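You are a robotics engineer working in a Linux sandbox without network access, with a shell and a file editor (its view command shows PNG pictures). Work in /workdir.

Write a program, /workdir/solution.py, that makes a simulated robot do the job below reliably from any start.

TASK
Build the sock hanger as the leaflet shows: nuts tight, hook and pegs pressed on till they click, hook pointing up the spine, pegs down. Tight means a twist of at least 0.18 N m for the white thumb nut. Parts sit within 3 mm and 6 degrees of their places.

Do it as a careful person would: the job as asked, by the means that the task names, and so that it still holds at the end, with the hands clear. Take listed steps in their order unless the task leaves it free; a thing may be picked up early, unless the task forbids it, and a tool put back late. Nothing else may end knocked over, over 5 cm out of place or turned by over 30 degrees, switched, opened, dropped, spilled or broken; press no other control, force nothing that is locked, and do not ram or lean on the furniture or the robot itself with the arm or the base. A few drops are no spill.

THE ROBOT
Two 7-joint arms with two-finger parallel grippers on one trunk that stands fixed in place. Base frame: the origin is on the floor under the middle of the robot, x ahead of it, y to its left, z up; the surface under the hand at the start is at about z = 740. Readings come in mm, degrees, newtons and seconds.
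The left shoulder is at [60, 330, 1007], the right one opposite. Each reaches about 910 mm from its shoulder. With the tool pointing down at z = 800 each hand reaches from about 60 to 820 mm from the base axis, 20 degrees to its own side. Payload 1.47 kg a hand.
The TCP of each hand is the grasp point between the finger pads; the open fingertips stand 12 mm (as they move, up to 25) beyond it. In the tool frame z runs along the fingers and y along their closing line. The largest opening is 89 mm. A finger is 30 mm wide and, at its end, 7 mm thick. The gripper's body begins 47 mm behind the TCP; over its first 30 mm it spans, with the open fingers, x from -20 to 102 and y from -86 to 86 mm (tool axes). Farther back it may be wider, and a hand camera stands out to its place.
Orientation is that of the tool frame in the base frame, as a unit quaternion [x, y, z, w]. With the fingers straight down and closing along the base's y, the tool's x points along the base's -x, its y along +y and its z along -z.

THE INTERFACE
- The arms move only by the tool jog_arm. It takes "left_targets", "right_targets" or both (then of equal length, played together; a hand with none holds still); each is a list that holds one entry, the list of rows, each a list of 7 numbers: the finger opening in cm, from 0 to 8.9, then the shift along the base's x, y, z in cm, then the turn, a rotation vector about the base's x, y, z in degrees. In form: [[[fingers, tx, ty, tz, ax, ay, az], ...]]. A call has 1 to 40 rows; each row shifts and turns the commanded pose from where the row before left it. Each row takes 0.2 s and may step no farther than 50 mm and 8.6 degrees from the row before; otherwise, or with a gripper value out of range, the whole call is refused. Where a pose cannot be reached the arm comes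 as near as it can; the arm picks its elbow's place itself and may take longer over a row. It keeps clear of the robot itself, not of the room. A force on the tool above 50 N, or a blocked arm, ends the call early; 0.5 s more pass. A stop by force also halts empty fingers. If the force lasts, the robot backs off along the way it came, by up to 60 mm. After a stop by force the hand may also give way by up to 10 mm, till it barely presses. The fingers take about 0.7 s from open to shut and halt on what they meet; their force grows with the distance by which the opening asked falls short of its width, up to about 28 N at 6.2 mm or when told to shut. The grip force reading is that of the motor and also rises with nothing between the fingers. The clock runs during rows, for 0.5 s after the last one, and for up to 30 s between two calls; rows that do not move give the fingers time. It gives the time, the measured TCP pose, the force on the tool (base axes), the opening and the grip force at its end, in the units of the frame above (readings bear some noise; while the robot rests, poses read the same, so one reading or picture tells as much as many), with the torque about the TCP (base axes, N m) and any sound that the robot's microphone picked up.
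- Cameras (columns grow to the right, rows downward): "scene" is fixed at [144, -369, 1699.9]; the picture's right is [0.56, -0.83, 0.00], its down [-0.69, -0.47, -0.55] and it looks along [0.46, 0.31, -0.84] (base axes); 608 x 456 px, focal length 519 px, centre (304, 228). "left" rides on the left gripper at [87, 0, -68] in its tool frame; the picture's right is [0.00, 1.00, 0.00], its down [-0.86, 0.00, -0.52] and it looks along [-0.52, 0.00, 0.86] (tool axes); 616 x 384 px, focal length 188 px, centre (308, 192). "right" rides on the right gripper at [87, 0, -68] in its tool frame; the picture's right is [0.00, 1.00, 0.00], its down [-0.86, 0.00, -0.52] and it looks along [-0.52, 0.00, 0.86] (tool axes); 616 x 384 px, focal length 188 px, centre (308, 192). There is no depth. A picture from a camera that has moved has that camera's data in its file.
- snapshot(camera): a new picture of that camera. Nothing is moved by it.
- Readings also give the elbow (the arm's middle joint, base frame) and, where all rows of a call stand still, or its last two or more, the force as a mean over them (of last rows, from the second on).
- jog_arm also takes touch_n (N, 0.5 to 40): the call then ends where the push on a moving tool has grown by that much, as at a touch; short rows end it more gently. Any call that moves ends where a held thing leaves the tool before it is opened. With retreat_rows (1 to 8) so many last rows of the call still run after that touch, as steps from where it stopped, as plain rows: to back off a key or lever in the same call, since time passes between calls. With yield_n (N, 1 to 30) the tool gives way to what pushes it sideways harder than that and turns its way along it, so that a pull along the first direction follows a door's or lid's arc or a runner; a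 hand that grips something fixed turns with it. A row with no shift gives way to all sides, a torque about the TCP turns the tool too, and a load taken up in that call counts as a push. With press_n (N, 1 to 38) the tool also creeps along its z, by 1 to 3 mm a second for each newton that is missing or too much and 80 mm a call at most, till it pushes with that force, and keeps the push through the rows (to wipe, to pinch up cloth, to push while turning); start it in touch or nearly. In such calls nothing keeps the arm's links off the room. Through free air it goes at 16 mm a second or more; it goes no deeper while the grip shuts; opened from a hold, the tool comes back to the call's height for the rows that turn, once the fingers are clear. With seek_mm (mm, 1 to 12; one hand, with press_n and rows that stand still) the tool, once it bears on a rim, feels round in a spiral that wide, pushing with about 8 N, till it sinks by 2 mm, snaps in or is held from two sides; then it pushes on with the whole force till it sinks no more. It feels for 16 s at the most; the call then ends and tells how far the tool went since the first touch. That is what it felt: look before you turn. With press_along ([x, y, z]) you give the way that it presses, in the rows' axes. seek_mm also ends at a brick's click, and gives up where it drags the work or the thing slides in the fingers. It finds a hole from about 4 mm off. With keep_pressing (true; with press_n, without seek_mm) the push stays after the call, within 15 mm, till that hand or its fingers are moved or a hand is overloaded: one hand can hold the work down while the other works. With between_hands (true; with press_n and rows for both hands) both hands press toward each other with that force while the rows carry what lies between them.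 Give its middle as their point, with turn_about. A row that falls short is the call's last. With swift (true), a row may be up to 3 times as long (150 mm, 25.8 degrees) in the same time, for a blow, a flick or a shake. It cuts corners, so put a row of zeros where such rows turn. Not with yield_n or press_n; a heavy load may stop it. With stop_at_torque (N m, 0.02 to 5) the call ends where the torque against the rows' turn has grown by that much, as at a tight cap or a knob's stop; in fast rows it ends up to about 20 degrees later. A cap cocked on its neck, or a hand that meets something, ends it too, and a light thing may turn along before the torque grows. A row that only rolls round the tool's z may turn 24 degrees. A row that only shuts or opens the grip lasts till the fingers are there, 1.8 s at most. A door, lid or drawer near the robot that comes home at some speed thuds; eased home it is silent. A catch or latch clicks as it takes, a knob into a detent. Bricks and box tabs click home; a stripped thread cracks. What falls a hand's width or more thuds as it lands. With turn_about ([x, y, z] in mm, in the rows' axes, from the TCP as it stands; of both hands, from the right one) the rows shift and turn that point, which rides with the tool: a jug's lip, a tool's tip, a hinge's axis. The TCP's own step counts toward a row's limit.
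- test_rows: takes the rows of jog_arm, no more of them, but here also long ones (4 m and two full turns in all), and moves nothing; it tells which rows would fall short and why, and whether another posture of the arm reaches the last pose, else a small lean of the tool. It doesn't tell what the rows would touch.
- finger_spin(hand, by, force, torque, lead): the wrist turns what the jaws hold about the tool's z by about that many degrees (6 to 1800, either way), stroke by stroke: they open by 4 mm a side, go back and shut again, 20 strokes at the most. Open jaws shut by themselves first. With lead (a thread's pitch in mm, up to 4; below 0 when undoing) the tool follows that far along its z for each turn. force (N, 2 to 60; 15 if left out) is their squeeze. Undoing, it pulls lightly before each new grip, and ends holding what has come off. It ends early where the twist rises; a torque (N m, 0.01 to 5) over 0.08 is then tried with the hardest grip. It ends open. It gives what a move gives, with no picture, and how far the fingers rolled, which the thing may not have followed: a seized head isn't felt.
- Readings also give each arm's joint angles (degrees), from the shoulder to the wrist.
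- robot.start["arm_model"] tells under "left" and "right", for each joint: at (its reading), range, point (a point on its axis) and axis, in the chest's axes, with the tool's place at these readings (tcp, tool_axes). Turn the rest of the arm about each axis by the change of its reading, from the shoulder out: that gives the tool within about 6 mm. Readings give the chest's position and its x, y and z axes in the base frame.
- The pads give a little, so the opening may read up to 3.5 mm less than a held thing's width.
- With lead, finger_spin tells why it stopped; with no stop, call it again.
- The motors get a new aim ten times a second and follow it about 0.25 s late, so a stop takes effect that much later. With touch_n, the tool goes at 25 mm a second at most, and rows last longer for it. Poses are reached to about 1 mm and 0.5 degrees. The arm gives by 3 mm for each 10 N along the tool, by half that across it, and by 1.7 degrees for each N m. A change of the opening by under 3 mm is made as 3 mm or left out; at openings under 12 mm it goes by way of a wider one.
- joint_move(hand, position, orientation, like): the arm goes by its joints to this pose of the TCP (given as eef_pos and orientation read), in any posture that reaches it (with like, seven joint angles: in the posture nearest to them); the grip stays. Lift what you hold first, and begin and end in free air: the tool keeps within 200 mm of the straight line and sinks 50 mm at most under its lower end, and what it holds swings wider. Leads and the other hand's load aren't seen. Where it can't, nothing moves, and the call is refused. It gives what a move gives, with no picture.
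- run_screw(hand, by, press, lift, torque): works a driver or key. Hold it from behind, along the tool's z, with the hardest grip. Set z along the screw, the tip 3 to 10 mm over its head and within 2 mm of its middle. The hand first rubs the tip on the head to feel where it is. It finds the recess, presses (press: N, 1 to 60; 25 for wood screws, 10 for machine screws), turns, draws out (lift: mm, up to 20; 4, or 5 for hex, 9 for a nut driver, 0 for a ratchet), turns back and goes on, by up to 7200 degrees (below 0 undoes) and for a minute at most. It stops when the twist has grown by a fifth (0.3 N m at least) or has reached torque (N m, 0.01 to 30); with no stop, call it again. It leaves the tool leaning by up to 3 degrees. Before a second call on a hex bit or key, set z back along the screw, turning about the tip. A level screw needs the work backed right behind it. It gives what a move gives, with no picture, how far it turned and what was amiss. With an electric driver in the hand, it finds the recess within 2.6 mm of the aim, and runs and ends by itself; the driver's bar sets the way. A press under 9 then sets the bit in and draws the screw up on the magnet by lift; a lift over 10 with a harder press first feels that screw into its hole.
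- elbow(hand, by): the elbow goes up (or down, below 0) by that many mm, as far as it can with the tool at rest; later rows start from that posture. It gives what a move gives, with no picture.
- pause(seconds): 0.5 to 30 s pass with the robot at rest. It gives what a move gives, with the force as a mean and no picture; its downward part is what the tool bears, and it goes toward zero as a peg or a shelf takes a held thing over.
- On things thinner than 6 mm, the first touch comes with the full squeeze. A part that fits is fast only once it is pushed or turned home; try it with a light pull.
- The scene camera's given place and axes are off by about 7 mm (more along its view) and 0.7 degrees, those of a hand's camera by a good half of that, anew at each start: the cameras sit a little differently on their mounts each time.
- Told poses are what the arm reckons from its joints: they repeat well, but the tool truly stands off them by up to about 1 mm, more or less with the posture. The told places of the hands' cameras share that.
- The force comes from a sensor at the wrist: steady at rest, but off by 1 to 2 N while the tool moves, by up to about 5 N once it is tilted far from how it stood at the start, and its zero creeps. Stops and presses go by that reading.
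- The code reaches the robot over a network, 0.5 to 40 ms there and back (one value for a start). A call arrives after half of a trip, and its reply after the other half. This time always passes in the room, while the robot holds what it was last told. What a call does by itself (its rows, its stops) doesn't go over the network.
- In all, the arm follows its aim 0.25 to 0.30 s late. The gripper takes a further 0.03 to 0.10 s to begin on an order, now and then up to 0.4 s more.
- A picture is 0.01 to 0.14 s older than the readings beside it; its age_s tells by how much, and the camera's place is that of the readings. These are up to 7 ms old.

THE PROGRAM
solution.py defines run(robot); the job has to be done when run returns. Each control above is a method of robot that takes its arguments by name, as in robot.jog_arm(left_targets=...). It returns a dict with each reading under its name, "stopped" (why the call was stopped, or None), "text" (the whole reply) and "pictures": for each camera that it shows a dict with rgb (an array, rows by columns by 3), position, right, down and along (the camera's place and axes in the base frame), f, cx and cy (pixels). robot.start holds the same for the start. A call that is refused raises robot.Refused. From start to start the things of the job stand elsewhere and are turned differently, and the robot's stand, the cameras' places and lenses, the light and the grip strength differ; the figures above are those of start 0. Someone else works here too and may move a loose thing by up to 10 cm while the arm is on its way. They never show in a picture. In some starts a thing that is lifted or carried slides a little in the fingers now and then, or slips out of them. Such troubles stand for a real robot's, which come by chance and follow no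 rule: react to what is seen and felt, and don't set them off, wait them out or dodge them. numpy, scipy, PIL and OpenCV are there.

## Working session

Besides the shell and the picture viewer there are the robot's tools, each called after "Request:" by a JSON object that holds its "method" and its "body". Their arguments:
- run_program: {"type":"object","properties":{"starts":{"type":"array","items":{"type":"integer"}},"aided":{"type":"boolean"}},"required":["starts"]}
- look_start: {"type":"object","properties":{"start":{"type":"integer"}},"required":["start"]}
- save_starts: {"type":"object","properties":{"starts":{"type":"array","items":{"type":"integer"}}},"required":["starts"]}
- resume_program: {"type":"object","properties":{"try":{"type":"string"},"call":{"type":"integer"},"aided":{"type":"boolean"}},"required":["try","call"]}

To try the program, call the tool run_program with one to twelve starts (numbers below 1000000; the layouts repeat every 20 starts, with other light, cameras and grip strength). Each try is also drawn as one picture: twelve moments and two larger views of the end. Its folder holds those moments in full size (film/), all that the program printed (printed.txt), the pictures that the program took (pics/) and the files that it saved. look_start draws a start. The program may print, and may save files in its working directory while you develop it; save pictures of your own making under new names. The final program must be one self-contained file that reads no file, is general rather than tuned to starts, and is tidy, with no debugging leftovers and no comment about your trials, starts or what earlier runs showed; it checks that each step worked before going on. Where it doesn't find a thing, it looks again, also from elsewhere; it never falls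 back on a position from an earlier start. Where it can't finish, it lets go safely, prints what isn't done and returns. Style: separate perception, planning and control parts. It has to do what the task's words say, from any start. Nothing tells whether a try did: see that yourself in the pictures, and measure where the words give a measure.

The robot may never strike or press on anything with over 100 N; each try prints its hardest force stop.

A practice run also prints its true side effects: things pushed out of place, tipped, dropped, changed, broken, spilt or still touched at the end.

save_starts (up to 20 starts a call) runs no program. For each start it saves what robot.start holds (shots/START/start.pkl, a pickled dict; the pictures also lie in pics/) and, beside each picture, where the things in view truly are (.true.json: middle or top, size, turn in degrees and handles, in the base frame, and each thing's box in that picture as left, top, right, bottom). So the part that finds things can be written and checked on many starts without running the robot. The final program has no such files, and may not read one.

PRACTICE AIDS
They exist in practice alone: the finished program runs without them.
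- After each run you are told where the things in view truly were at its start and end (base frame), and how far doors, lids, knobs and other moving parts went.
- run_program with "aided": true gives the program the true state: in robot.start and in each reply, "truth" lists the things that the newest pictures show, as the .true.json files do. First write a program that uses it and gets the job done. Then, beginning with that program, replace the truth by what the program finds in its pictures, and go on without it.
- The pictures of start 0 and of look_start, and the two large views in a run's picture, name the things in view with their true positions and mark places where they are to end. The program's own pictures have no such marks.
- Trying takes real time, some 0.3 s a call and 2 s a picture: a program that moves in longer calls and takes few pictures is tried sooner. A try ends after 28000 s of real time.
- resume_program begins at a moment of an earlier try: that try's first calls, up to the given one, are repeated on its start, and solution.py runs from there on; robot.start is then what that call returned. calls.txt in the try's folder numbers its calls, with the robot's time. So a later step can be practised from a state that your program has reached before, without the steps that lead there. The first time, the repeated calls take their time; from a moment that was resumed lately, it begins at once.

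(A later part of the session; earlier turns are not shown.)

```bash
cd /workdir && cat src/50_control.py src/60_job.py
```

```text
# ======================================================================================================
# Control
# ======================================================================================================

HARDEST_PRESS = 45.0            # N
NUT_TORQUE, NUT_LEAD = 0.25, 1.25


class Link:
    """The robot, its latest readings, and how many clicks it has heard."""

    def __init__(self, robot):
        self.robot, self.readings, self.clicks = robot, dict(robot.start), 0

    def call(self, control, **arguments):
        """Runs a control and returns why it was stopped, or None."""
        try:
            reply = getattr(self.robot, control)(**arguments)
        except self.robot.Refused as refusal:
            raise Setback(f'the robot refused a call ({refusal})') from refusal
        self.readings.update(reply)
        self.clicks += any(sound in str(reply.get('heard')) for sound in ('snap', 'click'))
        return reply['stopped']


class Hand:
    """One arm with its gripper and camera. Each move starts from the measured pose, so errors don't add up."""

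    def __init__(self, link, name):
        self.link, self.name = link, name
        model = link.readings['arm_model'][name]
        self.roll_sign = -np.sign(np.dot(model['axis'][6], np.array(model['tool_axes'])[2]))
        self.opening = min(self.width, 89.0)
        self.mount = np.zeros(6)        # how the camera sits off its told place
        self.hold = None

    def read(self, quantity):
        return self.link.readings[f'{self.name}_{quantity}']

    @property
    def pose(self):
        return pose_of(self.read('eef_pos'), Rotation.from_quat(self.read('orientation')).as_matrix())

    @property
    def stance(self):
        return Stance.near(self.pose)

    @property
    def width(self):
        return self.read('gripper_width')

    @property
    def push(self):
        return self.read('ft_force')[2]

    @property
    def load(self):
        """The part between the fingers, in the base frame."""
        return self.hold.held.at(self.pose @ self.hold.held.pose) if self.hold else None

    @property
    def has_its_load(self):
        return self.hold is not None and self.hold.grip.width - 4 < self.width < self.hold.width + 3

    @property
    def bodies(self):
        return [apply(self.pose, corners_of(box)) for box in gripper_boxes(self.width)]

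    def picture(self):
        self.link.call('snapshot', camera=self.name)
        return Picture(self.link.readings['pictures'][self.name], self.mount).behind(self.bodies[:FINGER_BOXES])

    def row(self, shift=(0, 0, 0), turn=(0, 0, 0)):
        return [float(value) for value in (self.opening / 10, *np.divide(shift, 10), *turn)]

    def jog(self, rows, **options):
        """Plays the rows and returns why they were stopped, or None."""
        for first in range(0, len(rows), 40):
            if stopped := self.link.call('jog_arm', **{f'{self.name}_targets': [rows[first:first + 40]]}, **options):
                return stopped
        return None

    def rows_through(self, stances, step=45.0):
        """Straight rows through the stances, rolling the way round that the last joint allows."""
        rows, pose, roll = [], self.pose, self.roll_sign * self.read('joint angles')[6]
        for goal in stances:
            if goal is not stances[-1] and np.abs(goal.pose - pose)[:3].max(0) @ (50, 50, 50, 1) < 3:
                continue
            rows += [self.row()] * bool(rows)       # a halt, so that the corner isn't cut
            start = Stance.near(pose)
            swing = heading(self.name, goal.position) - heading(self.name, start.position)
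            turn = wrapped(goal.facing - start.facing)
            turn = min((turn - 360, turn, turn + 360), key=lambda angle: abs(roll + angle - swing))
            roll += turn - swing
            shift, lean = goal.position - start.position, goal.pitch - start.pitch
            count = int(np.ceil(max(np.linalg.norm(shift) / step, np.hypot(turn, lean) / 8, 1)))
            for share in np.arange(1, count + 1) / count:
                ahead = Stance(start.position + share * shift, start.facing + share * turn,
                               start.pitch + share * lean).pose
                spin = Rotation.from_matrix(ahead[:3, :3] @ pose[:3, :3].T).as_rotvec(degrees=True)
                rows.append(self.row(ahead[:3, 3] - pose[:3, 3], spin * min(1, 8.5 / (np.linalg.norm(spin) + 1e-9))))
                pose = ahead
        return rows

    def is_at(self, stance, within, askew=2.0):
        error = inverse(stance.pose) @ self.pose
        return (np.linalg.norm(error[:3, 3]) <= within
                and np.degrees(Rotation.from_matrix(error[:3, :3]).magnitude()) <= askew)

    def move(self, *stances, within=3.0):
        """Goes through free air, and makes up for what it misses of the last stance."""
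        for way in (stances, stances[-1:], stances[-1:]):
            if stopped := self.jog(self.rows_through(way) + [self.row()]):
                raise Setback(f'the {self.name} hand was {stopped}')
            if self.is_at(stances[-1], within):
                return
        if not self.is_at(stances[-1], within + 4, askew=4):
            raise Setback(f'the {self.name} hand falls short')

    def rise(self, height):
        self.move(self.stance.raised(height))

    def keep_elbow_up(self, slack=70):
        """Brings the elbow back over the line from shoulder to wrist, where the arm is nimblest."""
        sideways = direction(heading(self.name, apply(self.pose, (0, 0, -WRIST_BEHIND))) + 90)
        if abs((self.read('elbow') - SHOULDER[self.name]) @ sideways) > slack:
            self.link.call('elbow', hand=self.name, by=100)

    def set_fingers(self, opening):
        self.opening = opening
        self.jog([self.row()])

    def feel_toward(self, goal, force=2.5, step=1.5):
        """Goes slowly until the tool touches something; returns how far above the goal it ends."""
        self.jog(self.rows_through([goal], step), touch_n=force)
        return self.pose[2, 3] - goal.position[2]

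    def grasp(self, hold):
        """Takes a part from just above it and lifts it a little."""
        self.opening = hold.opening
        self.move(hold.stance.raised(22), within=2)
        if self.feel_toward(hold.stance, force=4, step=4) > 3:
            raise Setback('the fingers met something on their way down')
        offset = apply(inverse(self.pose), hold.stance.position) * (1, 0, 1)
        self.hold = hold._replace(held=hold.held.at(shifted(*offset) @ hold.held.pose))
        self.set_fingers(0)
        if not self.has_its_load:
            self.let_go()
            raise Setback('the fingers did not close on the part')
        self.rise(HEADROOM)

    def let_go(self):
        hold, self.hold = self.hold, None
        self.set_fingers(hold.opening)

    def set_down(self, stance):
        """Lowers the held part from just above the stance until it bears; returns how far above the stance."""
        self.move(stance.raised(7))
        return self.feel_toward(stance.raised(-3)) - 3

    def slip_on(self, goal, fit):
        """Lowers the held part over its pin, feeling round for the hole if need be; tells whether it is on."""
        self.move(goal.raised(fit.entry + 3), within=1.5)
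        self.feel_toward(goal.raised(fit.rest - 3))
        if self.pose[2, 3] > goal.position[2] + fit.rest + 3:
            self.jog([self.row()] * 5, press_n=5, seek_mm=4)
        return self.pose[2, 3] < goal.position[2] + fit.rest + 3

    def click_home(self, stance):
        """Presses down harder and harder until it clicks; tells whether it did."""
        self.move(stance.raised(4), within=1.5)
        way = -UP - 0.35 * direction(heading(self.name, stance.position))      # a pressing arm gives way outward
        clicks, zero, depth, stopped = self.link.clicks, self.push, 0.0, None
        while self.link.clicks == clicks and not stopped and self.push - zero < HARDEST_PRESS - 1.5 and depth < 50:
            step = min(6.0, (HARDEST_PRESS - self.push + zero) / 1.6)
            stopped = self.jog([self.row(way * step / 2)] * 2 + [self.row()])
            depth += step
        if not stopped:
            self.jog([self.row(-way * depth / 3)] * 3)
        self.move(stance.raised(20))
        return self.link.clicks > clicks

    def hold_down(self, stance):
        """Pins the work to the board until the hand's next move."""
        self.move(stance.raised(6))
        self.jog([self.row()] * 5, press_n=10, press_along=[0, 0, -1], keep_pressing=True)
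        if abs(self.pose[2, 3] - stance.position[2]) > 5:
            raise Setback('the finger missed the bar that it is to hold')

    def screw_down(self):
        """Spins the nut between the fingers; returns the angle after which it was tight, or None."""
        self.hold, angle = None, 0.0
        for _ in range(4):
            stopped = self.link.call('finger_spin', hand=self.name, by=1080, force=15, torque=NUT_TORQUE, lead=NUT_LEAD)
            self.opening = self.width
            angle += self.link.readings['fingers rolled']
            if stopped:
                return angle if 'torque asked' in stopped else None
        return None


# ======================================================================================================
# The job
# ======================================================================================================

TRIES_PER_SEAT, MOVES_PER_SEAT = 6, 14
NUT_LEAST_TURN = 1000.0         # a nut that is tight sooner hasn't run down its thread


class Builder:
    def __init__(self, robot):
        self.link = Link(robot)
        self.hands = {name: Hand(self.link, name) for name in SIDE}
        self.active = self.hands['right']
        self.scene = self.site = None
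        self.done = set()               # the seats whose parts are fast
        self.failed_holds = []

    # ---- Getting about and looking

    def travel(self, hand, goal, opening=None):
        if opening is not None:
            hand.opening = opening
        if self.scene is None:
            return hand.move(goal)
        held = hand.hold.held if hand.hold else None
        hand.move(*route(self.scene, hand.name, hand.stance, goal, max(hand.width, hand.opening), held))
        hand.keep_elbow_up()

    def park(self, hand):
        if not hand.is_at(PARKED[hand.name], within=20, askew=10):
            self.travel(hand, PARKED[hand.name], opening=0)
            hand.keep_elbow_up(slack=25)

    def go(self, name, goal, opening=None):
        """Brings one hand to the goal, once the other is out of its way."""
        for hand in self.hands.values():
            if hand.name != name:
                self.park(hand)
        self.active = self.hands[name]
        self.travel(self.active, goal, opening)
        return self.active

    def look(self, hand):
        picture = hand.picture()
        self.scene.update(picture, hand.load)
        return picture

    def look_at(self, spot, merit_of=lambda eye: 0.0):
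        name, stance = viewpoint(self.scene, spot, self.active.name, merit_of)
        return self.look(self.go(name, stance, opening=0))

    def survey(self):
        return [(name, self.go(name, stance, opening=0).picture()) for name in SIDE for stance in survey_stances(name)]

    def search_for(self, kind):
        """Looks the table over, from above and then from close by, until a loose part of that kind shows."""
        for name in (self.active.name, *(name for name in SIDE if name != self.active.name)):
            for stance in survey_stances(name):
                self.look(self.go(name, stance, opening=0))
                if self.scene.loose_ones(kind):
                    return
        for spot in search_spots(self.scene):
            try:
                self.look_at(spot)
            except Setback:
                continue
            if self.scene.loose_ones(kind):
                return
        raise Setback('the part is nowhere to be seen')

    # ---- Getting to know the bench

    def map_out(self, pictures, board_z):
        self.scene = Scene(Bench(pictures, board_z))
        for picture in pictures:
            self.scene.update(picture)

    def probe_board(self, name):
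        stance = probing_stance(self.scene, name)
        hand = self.go(name, stance.raised(25), opening=0)
        height = hand.feel_toward(stance.raised(-25), force=3)
        hand.rise(HEADROOM)
        if height < 2:
            raise Setback('the board is not where it shows')
        return self.scene.bench.board_z - 25 + height

    def calibrate_camera(self, name):
        targets = [part for part in self.scene.loose if part.kind != 'nut' and self.scene.bench.bears_level(part)]
        for tour in calibration_tours(self.scene, name, targets)[:5]:
            pictures = [self.go(name, stance, opening=0).picture() for stance in tour]
            if (mount := calibrate(pictures, targets)) is not None:
                self.hands[name].mount = mount
                return pictures
        raise Setback(f'the {name} camera finds nothing to be checked against')

    def prepare(self):
        """Maps the bench, feels the height of the board, and finds how the cameras sit."""
        self.scene = None
        for hand in self.hands.values():
            hand.mount = np.zeros(6)
            self.park(hand)
        overview = self.survey()
        pictures = [picture for _, picture in overview]
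        self.map_out(pictures, TABLE_Z + BOARD_THICKNESS)
        board_z = self.probe_board('right')
        self.map_out(pictures, board_z)
        close_ups = self.calibrate_camera('right') + self.calibrate_camera('left')
        for name, picture in overview:
            picture.pose = picture.told @ twisted(self.hands[name].mount)
        self.map_out(pictures, board_z)
        for picture in close_ups:
            self.scene.update(picture)
        self.site = choose_site(self.scene)

    # ---- Taking and laying down

    def bias(self, hold):
        """Holds like one that failed cost more; the one that the hand is already over costs less."""
        def is_like(name, stance, within):
            return (name == hold.hand and gap(stance.position, hold.stance.position) < within
                    and abs(wrapped(stance.facing - hold.stance.facing)) < 20 and abs(stance.pitch - hold.stance.pitch) < 8)
        return (4 * sum(is_like(failed.hand, failed.stance, 8) for failed in self.failed_holds)
                + 0.4 * (hold.hand != self.active.name) - 0.6 * is_like(self.active.name, self.active.stance, 15))

    def examine(self, part, picture):
        """Finds out exactly how the part lies, beginning with a close picture of it."""
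        if part.examined:
            fit([part], [picture], LYING, NARROW_SEARCH)
        elif not self.scene.lies_flat(part, picture):
            pictures = [picture] + [self.look_at(part.middle, side_view(part, side)) for side in (-1, 1)]
            if part in self.scene.loose and not self.scene.find_attitude(part, pictures):
                self.scene.loose.remove(part)

    def take(self, part, pose):
        """Picks the part up and returns the hand; None if a closer look calls for a new plan."""
        seen_from = None
        for _ in range(5):
            hold = best_hold(self.scene, part, pose, self.bias)
            if hold is None and part.examined:
                return None
            if hold and seen_from and self.active.is_at(hold.stance.raised(HEADROOM), within=20, askew=25):
                break
            if hold:
                picture = self.look(self.go(hold.hand, hold.stance.raised(HEADROOM), hold.opening))
            else:
                picture = self.look_at(part.middle)
            stance = self.active.stance
            if part in self.scene.loose:
                self.examine(part, picture)
            if part not in self.scene.loose:
                return None
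            seen_from = hold and self.active.is_at(stance, within=2)
        else:
            raise Setback('the part looks different from each side')
        self.failed_holds.append(hold)
        part.examined = False
        try:
            self.active.grasp(hold)
        finally:
            if self.active.hold:
                self.scene.loose.remove(part)
        self.failed_holds.pop()
        return self.active

    def lay_down(self, hand, goal):
        """Lays the held part on free ground, handy for taking it on to `goal`."""
        stance = resting_place(self.scene, hand.load, hand.hold, self.site, goal)
        if stance is None:
            raise Setback('there is no room to lay the part down')
        self.go(hand.name, stance.raised(HEADROOM))
        hand.set_down(stance)
        part = hand.load
        hand.let_go()
        hand.rise(HEADROOM)
        self.scene.loose.append(self.scene.come_to_rest(part))

    # ---- Building

    def line_up(self, hand, seat):
        """The stance that seats the held part, from a picture that shows both it and the seat."""
        goal = stance_for(hand.hold.held, seat_pose(self.scene, seat, self.site), hand.name)
        for _ in range(4):
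            self.go(hand.name, goal.raised(FITS[seat.kind].entry + 14))
            picture = hand.picture()
            held = hand.hold.held if seat.kind == 'nut' else refit_held(hand.hold.held, hand.pose, picture)
            if held is None or tilt_of(hand.pose @ held.pose) > 5:
                raise Setback('the part has shifted in the fingers')
            hand.hold = hand.hold._replace(held=held)
            self.scene.update(picture, hand.load)
            pose = self.scene.locate_seat(seat, picture.behind(hand.load.bodies))
            if pose is None or in_the_way(self.scene, seat.kind, pose, margin=3):
                raise Setback('the seat is not to be seen or not free')
            before, goal = goal, stance_for(held, pose, hand.name)
            if gap(before.position, goal.position) < 6:
                return goal
        raise Setback('the seat does not stay put')

    def put_in(self, hand, seat):
        """Puts the held part in its seat, lets go, and checks that it lies right."""
        clicks = self.link.clicks
        if seat.parent is None:
            goal = stance_for(hand.hold.held, self.site, hand.name)
            self.go(hand.name, goal.raised(HEADROOM)).set_down(goal)
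        elif not any(hand.slip_on(self.line_up(hand, seat), FITS[seat.kind]) for _ in range(2)):
            raise Setback('the part does not go on')
        self.scene.build_in(seat, level(*hand.load.pose[:2, 3], self.scene.bench.board_z, yaw_of(hand.load.pose)))
        hand.let_go()
        hand.rise(24)
        if self.link.clicks > clicks and seat.kind in PRESSES:
            self.done.add(seat.name)

    def check(self, seat, picture):
        if seat.parent and seat.kind != 'nut':
            distance, angle = self.scene.misfit(seat, picture)
            if distance > 3 or angle > 4:
                self.done.discard(seat.name)
                self.scene.take_out(seat)
                raise Setback('the part does not lie right in its seat')

    def tighten(self, seat):
        """Spins the nut tight while the other hand holds the hanger down."""
        nut = self.scene.built[seat.name]
        holder, hand = (self.hands[name] for name in tightening_roles(self.scene, nut))
        stance = holding_stance(self.scene, holder.name)
        self.go(hand.name, spinning_stance(hand.name, nut.pose).raised(35), opening=42)
        self.travel(holder, stance.raised(HEADROOM), opening=0)
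        holder.hold_down(stance)
        picture = hand.picture().behind(holder.bodies)
        self.scene.follow_assembly(picture)
        pose = self.scene.locate_seat(seat, picture)
        if pose is None:
            raise Setback('the nut is not to be seen')
        stance = spinning_stance(hand.name, pose)
        hand.move(stance.raised(18), within=1)
        if hand.feel_toward(stance, force=4, step=4) > 3:
            raise Setback('the fingers met something on their way down')
        angle = hand.screw_down()
        hand.rise(HEADROOM)
        holder.rise(HEADROOM)
        self.park(holder)
        self.look(hand)
        if angle is None:
            raise Setback('the nut does not come tight')

    def press_on(self, seat, picture):
        part = self.scene.built[seat.name]
        part = part.at(self.scene.locate_seat(seat, picture))
        name, stance, opening = pressing_stance(self.scene, part, (self.active.name, *SIDE))
        if not self.go(name, stance.raised(14), opening).click_home(stance):
            raise Setback('the part does not click')

    def fill(self, seat):
        for _ in range(MOVES_PER_SEAT):
            if not self.scene.loose_ones(seat.kind):
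                self.search_for(seat.kind)
            part, pose = next_part(self.scene, seat, self.site, self.bias)
            if hand := self.take(part, pose):
                if hand.hold.fits:
                    return self.put_in(hand, seat)
                self.lay_down(hand, part.middle if pose is None else pose[:3, 3])
        raise Setback('no part gets to the seat')

    def build(self, seat):
        if seat.name in self.scene.built:
            picture = self.look_at(self.scene.built[seat.name].middle)
        else:
            self.fill(seat)
            picture = self.look(self.active)
        self.check(seat, picture)
        if seat.kind == 'nut':
            self.tighten(seat)
        elif seat.kind in PRESSES and seat.name not in self.done:
            self.press_on(seat, picture)
        self.done.add(seat.name)

    def recover(self):
        """Brings the hands up, lays down what they hold, and looks at what has happened."""
        for hand in self.hands.values():
            if not hand.has_its_load:
                hand.hold = None
            if hand.pose[2, 3] < self.scene.bench.board_z + HEADROOM + 20:
                hand.rise(HEADROOM)
        hand = self.active
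        if hand.hold:
            self.lay_down(hand, hand.load.middle)
        self.look(hand)

    def withdraw(self):
        for hand in self.hands.values():
            self.park(hand)

    def attempt(self, step, *arguments):
        for _ in range(TRIES_PER_SEAT):
            try:
                if self.is_upset:
                    self.recover()
                self.is_upset = False
                step(*arguments)
                return True
            except Setback as setback:
                self.is_upset = self.site is not None
                print(f'{arguments[0].name if arguments else "bench"}: {setback}')
        return False

    is_upset = False

    def run(self):
        if self.attempt(self.prepare):
            for seat in LEAFLET:
                if not self.attempt(self.build, seat) and seat.kind != 'peg':
                    break
        self.attempt(self.withdraw)
        undone = [seat.name for seat in LEAFLET if seat.name not in self.done]
        print('Not done: ' + ', '.join(undone) if undone else 'The sock hanger is built.')


def run(robot):
    Builder(robot).run()
```

```bash
cd /workdir && sed -n 1,330p src/30_perception.py
```

```text
# ======================================================================================================
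# Perception: pictures and the fitting of models to them
# ======================================================================================================

Matches = namedtuple('Matches', 'points pixels normals offset strength length gradient')

# How far a fit may shift (mm) and turn (rad) a part: one that lies on known ground, one that may be tilted,
# the assembly as a hand's camera sees it, and, in tool axes, a part between the fingers.
LYING = (50, 50, 0.01, 1e-4, 1e-4, 1)
ANYHOW = (50, 50, 6, 0.4, 0.4, 1)
UNCALIBRATED = (50, 50, 5, 0.015, 0.015, 1)
ANCHORED = (50, 50, 0.7, 0.003, 0.003, 1)
IN_HAND = (4, 1, 0.7, 0.005, 0.05, 0.03)
SURE = 0.4                      # the share of a part's edges that has to be found for its pose to be trusted
WIDE_SEARCH, NARROW_SEARCH = (5, 4, 3, 2, 1.5, 1.5), (3, 2, 1.5, 1.5)


def square(size):
    return np.ones((size, size), np.uint8)


def fill(mask, corners, value):
    cv2.fillConvexPoly(mask, cv2.convexHull(np.round(corners * 8).clip(-1e5, 1e5).astype(np.int32)), value, shift=3)


def sample(image, pixels, interpolation=cv2.INTER_LINEAR, border=cv2.BORDER_CONSTANT):
    return cv2.remap(image, pixels.astype(np.float32), None, interpolation, borderMode=border)


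def without_colour_cast(rgb):
    r, g, b = cv2.split(cv2.GaussianBlur(rgb, (0, 0), 0.7))
    total = r + g + b + 20
    grey = (np.abs(r + b - 2 * g) < 0.08 * total) & (np.abs(r - b) < 0.07 * total) & (total > 140) & (total < 700)
    if grey.sum() < 500:
        return rgb
    cast = np.median(rgb[grey] / total[grey, None], axis=0)
    return rgb * (cast.mean() / cast)


class Picture:
    """A hand camera's picture: its colour classes and the signals in which the parts' edges show."""

    def __init__(self, shot, mount):
        self.focal, self.centre = shot['f'], np.array([shot['cx'], shot['cy']]) - 0.5
        u, _, vt = np.linalg.svd(np.c_[shot['right'], shot['down'], shot['along']])
        self.told = pose_of(shot['position'], u @ vt)
        self.pose = self.told @ twisted(mount)

        rgb = without_colour_cast(shot['rgb'].astype(np.float32))
        r, g, b = cv2.split(rgb)
        magenta = 4 * (r + b - 2 * g) / (cv2.GaussianBlur(r + g + b, (0, 0), 3) + 30)
        self.signals = {'pink': magenta, 'teal': -magenta, 'white': np.log(b + 12), 'shade': np.log(rgb.mean(2) + 12)}

        r, g, b = cv2.split(cv2.GaussianBlur(rgb, (0, 0), 0.7))
        total = r + g + b + 20
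        magenta, yellow, teal = (r + b - 2 * g) / total, (r - b) / total, (g - r) / total
        bright = b > 1.35 * cv2.morphologyEx(b, cv2.MORPH_OPEN, square(65)) + 15
        classes = {'pink': magenta > 0.085, 'teal': teal > 0.055,
                   'wood': (yellow > 0.06) & (magenta < 0.04) & (magenta > -0.15),
                   'white': bright & (np.abs(magenta) < 0.05) & (np.abs(yellow) < 0.065) & (teal < 0.04)}
        self.classes = {name: cv2.morphologyEx(mask.astype(np.uint8), cv2.MORPH_OPEN, square(2))
                        for name, mask in classes.items()}
        self.clear = np.zeros(r.shape, np.uint8)
        self.clear[2:int(self.centre[1] + 0.69 * self.focal), 2:-2] = 1      # the gripper's body fills the rest

    @property
    def eye(self):
        return self.pose[:3, 3]

    def project(self, points):
        local = (points - self.eye) @ self.pose[:3, :3]
        return self.centre + self.focal * local[..., :2] / np.maximum(local[..., 2:], 1)

    def rays(self, pixels):
        flat = (pixels - self.centre) / self.focal
        return np.concatenate([flat, np.ones_like(flat[..., :1])], -1) @ self.pose[:3, :3].T

    def ground(self, pixels, z):
        rays = self.rays(pixels)
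        return self.eye + rays * (z - self.eye[2]) / np.minimum(rays[..., 2:], -1e-3)

    def blur(self, point):
        """Millimetres per pixel at a point on the bench."""
        ray = point - self.eye
        return ray @ ray / self.focal / max(-ray[2], 1)

    def is_clear(self, points):
        return sample(self.clear, self.project(points)[None], cv2.INTER_NEAREST)[0] > 0

    def silhouette(self, bodies, margin=0):
        mask = np.zeros_like(self.clear)
        for body in bodies:
            if ((body - self.eye) @ self.pose[:3, 2]).min() > 10:
                fill(mask, self.project(body), 1)
        return cv2.dilate(mask, square(2 * margin + 1))

    def behind(self, bodies):
        """This picture with all that the convex bodies hide left out."""
        rest = copy(self)
        rest.clear = self.clear & (1 - self.silhouette(bodies, margin=2))
        return rest

    def around(self, point, radius):
        """This picture with all but a level disc round the point left out."""
        rest = copy(self)
        rest.clear = self.clear & self.silhouette([np.insert(arc(*point[:2], radius), 2, point[2], axis=1)])
        return rest

    def shows(self, part):
        return self.is_clear(part.cloud).mean()

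    def cover(self, part):
        """The share of the part's silhouette that has its colour."""
        inside = (self.silhouette(part.bodies) & self.clear) > 0
        return self.classes[part.shape.colour][inside].mean() if inside.any() else 0.0

    def overlap(self, part):
        """Like `cover`, but the part's colour just outside its silhouette counts against it."""
        inside = self.silhouette(part.bodies)
        around = cv2.dilate(inside, square(2 * int(10 / self.blur(part.middle)) + 1))
        coloured = self.classes[part.shape.colour] & around
        return (inside & coloured & self.clear).sum() / (((inside | coloured) & self.clear).sum() + 1)

    def matches(self, part, reach):
        """For each edge sample of the model, the picture's edge within `reach` pixels across it."""
        shape, rotation = part.shape, part.pose[:3, :3]
        index, side, is_outline, length = shape.edges(apply(inverse(part.pose), self.eye), rotation[2])
        points = apply(part.pose, shape.points[index])
        seen = self.is_clear(points) if len(index) else np.zeros(0, bool)
        if seen.sum() < 5:
            return None
        index, side, is_outline, length, points = (values[seen] for values in (index, side, is_outline, length, points))
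        pixels = self.project(points)
        along = self.project(points + 0.1 * shape.tangent[index] @ rotation.T) - pixels
        outward = self.project(points + 0.1 * side @ rotation.T) - pixels
        normals = np.c_[-along[:, 1], along[:, 0]] / np.maximum(np.linalg.norm(along, axis=1), 1e-9)[:, None]
        normals *= np.sign((outward * normals).sum(1))[:, None]

        steps = np.arange(-reach - 1.5, reach + 1.51, 0.5)
        across = pixels[:, None] + steps[:, None] * normals[:, None]
        colour, shade = (sample(self.signals[name], across, cv2.INTER_CUBIC, cv2.BORDER_REPLICATE)
                         for name in (shape.colour, 'shade'))
        profile = np.where(is_outline[:, None], colour, shade)
        fall = (profile[:, :-4] + profile[:, 1:-3] - profile[:, 3:-1] - profile[:, 4:]) / 2
        before, peak, after, steps = fall[:, :-2], fall[:, 1:-1], fall[:, 2:], steps[3:-3]
        merit = np.where((peak >= before) & (peak > after), peak, 0) * np.exp(-0.5 * (steps / reach) ** 2)
        best = np.arange(len(merit)), merit.argmax(1)
        bend = np.minimum(before[best] - 2 * peak[best] + after[best], -1e-6)
        offset = steps[best[1]] + np.clip(0.25 * (before[best] - after[best]) / bend, -0.25, 0.25)
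        strength = np.clip((np.where(merit[best] > 0, peak[best], 0) - 0.04) / 0.2, 0, 1)

        scale = self.focal / ((points - self.eye) @ self.pose[:3, 2])
        gradient = np.c_[normals, -(normals * (pixels - self.centre)).sum(1) / self.focal] * scale[:, None]
        return Matches(points, pixels, normals, offset, strength, np.minimum(length * scale, 2),
                       gradient @ self.pose[:3, :3].T)


def fit(parts, pictures, freedom, reaches=WIDE_SEARCH, axes=np.eye(3)):
    """Moves the parts as one rigid body until their edges meet those in the pictures."""
    pivot, moved = np.mean([part.middle for part in parts], axis=0), np.zeros(6)
    turned_axes = np.kron(np.eye(2), axes)
    prior = turned_axes @ np.diag(1 / np.square(freedom)) @ turned_axes.T
    for reach in reaches:
        normal, pull = prior.copy(), -prior @ moved
        for part, picture in product(parts, pictures):
            if found := picture.matches(part, reach):
                weight = 0.3 * found.strength * found.length / (1 + (found.offset / (0.35 * reach)) ** 2) ** 2
                jacobian = np.c_[found.gradient, np.cross(found.points - pivot, found.gradient)]
                normal += jacobian.T @ (jacobian * weight[:, None])
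                pull += jacobian.T @ (weight * found.offset)
        step = np.linalg.solve(normal, pull)
        motion = nudged(shifted(*pivot), step) @ shifted(*-pivot)
        for part in parts:
            part.pose = motion @ part.pose
        pivot, moved = pivot + step[:3], moved + step


def slide_onto_colour(parts, picture, within=16.0):
    """Shifts the parts over the ground to where their silhouettes cover most of their colours; returns that share."""
    middle = np.mean([part.middle for part in parts], axis=0)
    reach = int(np.clip(within * picture.focal / np.linalg.norm(middle - picture.eye), 2, 200))
    scores, area = np.zeros((2 * reach + 1, 2 * reach + 1), np.float32), 1
    for part in parts:
        stencil = picture.silhouette(part.bodies)
        left, top, width, height = cv2.boundingRect(stencil)
        area += int(stencil.sum())
        if width:
            colour = np.pad(np.where(picture.clear, picture.classes[part.shape.colour], 0.4), reach)
            scores += cv2.matchTemplate(colour[top:top + height + 2 * reach, left:left + width + 2 * reach].astype(np.float32),
                                        stencil[top:top + height, left:left + width].astype(np.float32), cv2.TM_CCORR)
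    steps = np.indices(scores.shape)[::-1].reshape(2, -1).T - reach
    step = steps[np.argmax((scores.ravel() + 1) * (1 - 0.15 * np.linalg.norm(steps, axis=1) / reach))]
    shift = picture.ground(picture.project(middle) + step, middle[2]) - middle
    for part in parts:
        part.pose = shifted(*shift) @ part.pose
    return scores.max() / area


def slide_in_depth(part, pictures):
    """Moves the part along the first picture's line of sight to where the other pictures show it too."""
    sight = (part.middle - pictures[0].eye) / (part.middle - pictures[0].eye)[2]
    moved = [part.at(shifted(*sight * height) @ part.pose) for height in (0, 4, -4, 8, -8, 12, -12, 17)]
    part.pose = max(moved, key=lambda guess: sum(picture.overlap(guess) for picture in pictures[1:])).pose


def agreement(parts, pictures):
    """The share of the models' visible edges that the pictures bear out."""
    found = [matches for part, picture in product(parts, pictures) if (matches := picture.matches(part, 1.5))]
    borne_out = sum((m.length * np.minimum(2 * m.strength, 1) * np.exp(-(m.offset / 0.8) ** 2)).sum() for m in found)
    return borne_out / (sum(m.length.sum() for m in found) + 20)


def ring_evidence(part, picture):
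    """Above zero where a peg's spring ring cuts across the pink of its handles as it should, below where it doesn't."""
    sight = picture.eye - part.middle
    if part.kind != 'peg' or picture.blur(part.middle) > 1.3 or sight @ part.pose[:3, 2] < 0.6 * np.linalg.norm(sight):
        return 0.0
    handles = np.array([[(side * 5.3, -26.7, 11.4), (side * 4.85, -29.3, 11.4), (side * 4.4, -31.9, 11.4)]
                        for side in (-1, 1)])
    before, crossing, after = sample(picture.signals['pink'], picture.project(apply(part.pose, handles))).mean(0)
    dip = 1 - 2 * crossing / max(before + after, 0.1)
    return float(np.clip(2 * (dip - 0.12), -0.2, 0.2))


def merit(part, pictures):
    ring = max((ring_evidence(part, picture) for picture in pictures), key=abs)
    return agreement([part], pictures) + np.mean([picture.overlap(part) for picture in pictures]) + ring


def best_fit(guesses, pictures, freedom):
    for guess in guesses:
        slide_onto_colour([guess], pictures[0])
        fit([guess], pictures, freedom)
    return max(guesses, key=lambda guess: merit(guess, pictures))


def refit_held(held, tool, picture):
    """The part between the fingers, in the tool frame, as the picture shows it; None if it doesn't."""
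    guesses = [held.at(tool @ shifted(x=slide) @ held.pose) for slide in (0, 5, -5, 10, -10)]
    for guess in guesses:
        fit([guess], [picture], IN_HAND, axes=tool[:3, :3])
    best = max(guesses, key=lambda guess: agreement([guess], [picture]) + 0.05 * (guess is guesses[0]))
    return held.at(inverse(tool) @ best.pose) if agreement([best], [picture]) > 0.75 * SURE else None


@cache
def stencils(kind, cell):
    """The part's outline from above, about its middle, at yaws fine enough for a first guess."""
    shape = SHAPES[kind]
    half = int(shape.radius / cell) + 1
    found = []
    for yaw in np.linspace(0, 360, 1 if kind == 'nut' else 2 * int(shape.radius * 0.45), endpoint=False):
        stencil = np.zeros((2 * half + 1, 2 * half + 1), np.float32)
        for body in shape.bodies:
            fill(stencil, apply(turned('z', yaw), body - shape.middle)[:, :2] / cell + half, 1)
        found.append((yaw, stencil))
    return found


def explain_blob(picture, blob, kinds, bench, cell=2.5):
    """The parts, lying flat, whose outlines make up a blob of their colour."""
    z = bench.board_z + 3
    spots = picture.ground(np.argwhere(blob)[:, ::-1], z)
    margin = max(SHAPES[kind].radius for kind in kinds) + 10
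    low, high = spots.min(0) - margin, spots.max(0) + margin
    x, y = np.meshgrid(np.arange(low[0], high[0], cell), np.arange(low[1], high[1], cell))
    cells = np.dstack([x, y, np.full_like(x, z)])
    votes = sample(np.where(blob, 1, -0.7 * picture.clear).astype(np.float32), picture.project(cells))
    parts = []
    while len(parts) < 4:
        ranked = []
        for kind in kinds:
            for yaw, stencil in stencils(kind, cell):
                _, score, _, (column, row) = cv2.minMaxLoc(cv2.matchTemplate(votes, stencil, cv2.TM_CCORR))
                if score > 0.2 * stencil.sum():
                    ranked.append((score, kind, yaw, row, column, stencil))
        if not ranked:
            break
        _, kind, yaw, row, column, stencil = max(ranked, key=lambda entry: entry[0])
        size = len(stencil)
        votes[row:row + size, column:column + size][cv2.dilate(stencil, square(5)) > 0] = -0.2
        guesses = [bench.laid(kind, turned('z', yaw + flip), picture.eye, cells[row + size // 2, column + size // 2])
                   for flip in (0, 180)]
        parts.append(best_fit(guesses, [picture], LYING))
    return parts


def sightings(pictures, parts):
    """Which points of which part show where in which picture, however far off the camera's told place is."""
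    found = []
    for (view, picture), (index, part) in product(enumerate(pictures), enumerate(parts)):
        if picture.blur(part.middle) < 2.6 and picture.shows(part) > 0.45:
            guesses = [part.at(shifted(z=z) @ part.pose) for z in (-6, 0, 6)]
            fitted = best_fit(guesses, [picture], UNCALIBRATED)
            if agreement([fitted], [picture]) > 0.5:
                edges = picture.matches(fitted, 1.5)
                found.append((view, index, apply(inverse(fitted.pose), edges.points),
                              edges.pixels + edges.normals * edges.offset[:, None], edges.normals,
                              0.5 * np.sqrt(edges.strength * edges.length)))
    return found


def calibrate(pictures, parts):
    """A camera's true seat on its hand, from level parts that it saw from several sides; None if it saw too few."""
    def residuals(values):
        slacks, places = np.split(values[6:].reshape(-1, 3), [len(pictures)])
        errors = [2 * slacks.ravel(), 0.01 * places.ravel(), 0.1 * values[:3], 50 * values[3:6]]
        for view, index, points, pixels, normals, weight in seen:
            picture, (x, y, yaw) = pictures[view], places[index]
            camera = shifted(*slacks[view]) @ picture.told @ twisted(values[:6])
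            local = apply(inverse(camera) @ parts[index].pose @ level(x, y, 0, yaw), points)
            miss = picture.centre + picture.focal * local[:, :2] / local[:, 2:] - pixels
            errors.append(weight * (miss * normals).sum(1))
        return np.concatenate(errors)

    values = np.zeros(6 + 3 * len(pictures) + 3 * len(parts))
    for _ in range(2):
        seen = sightings(pictures, parts)
        sides = {(index, round(bearing(pictures[view].told[:3, 0]) / 60)) for view, index, *_ in seen}
        if len(sides) - len({index for index, _ in sides}) < 2:
            return None
        values = least_squares(residuals, values, loss='soft_l1', f_scale=0.3, x_scale='jac', max_nfev=15).x
        for picture in pictures:
            picture.pose = picture.told @ twisted(values[:6])
    return values[:6]


# ======================================================================================================
```

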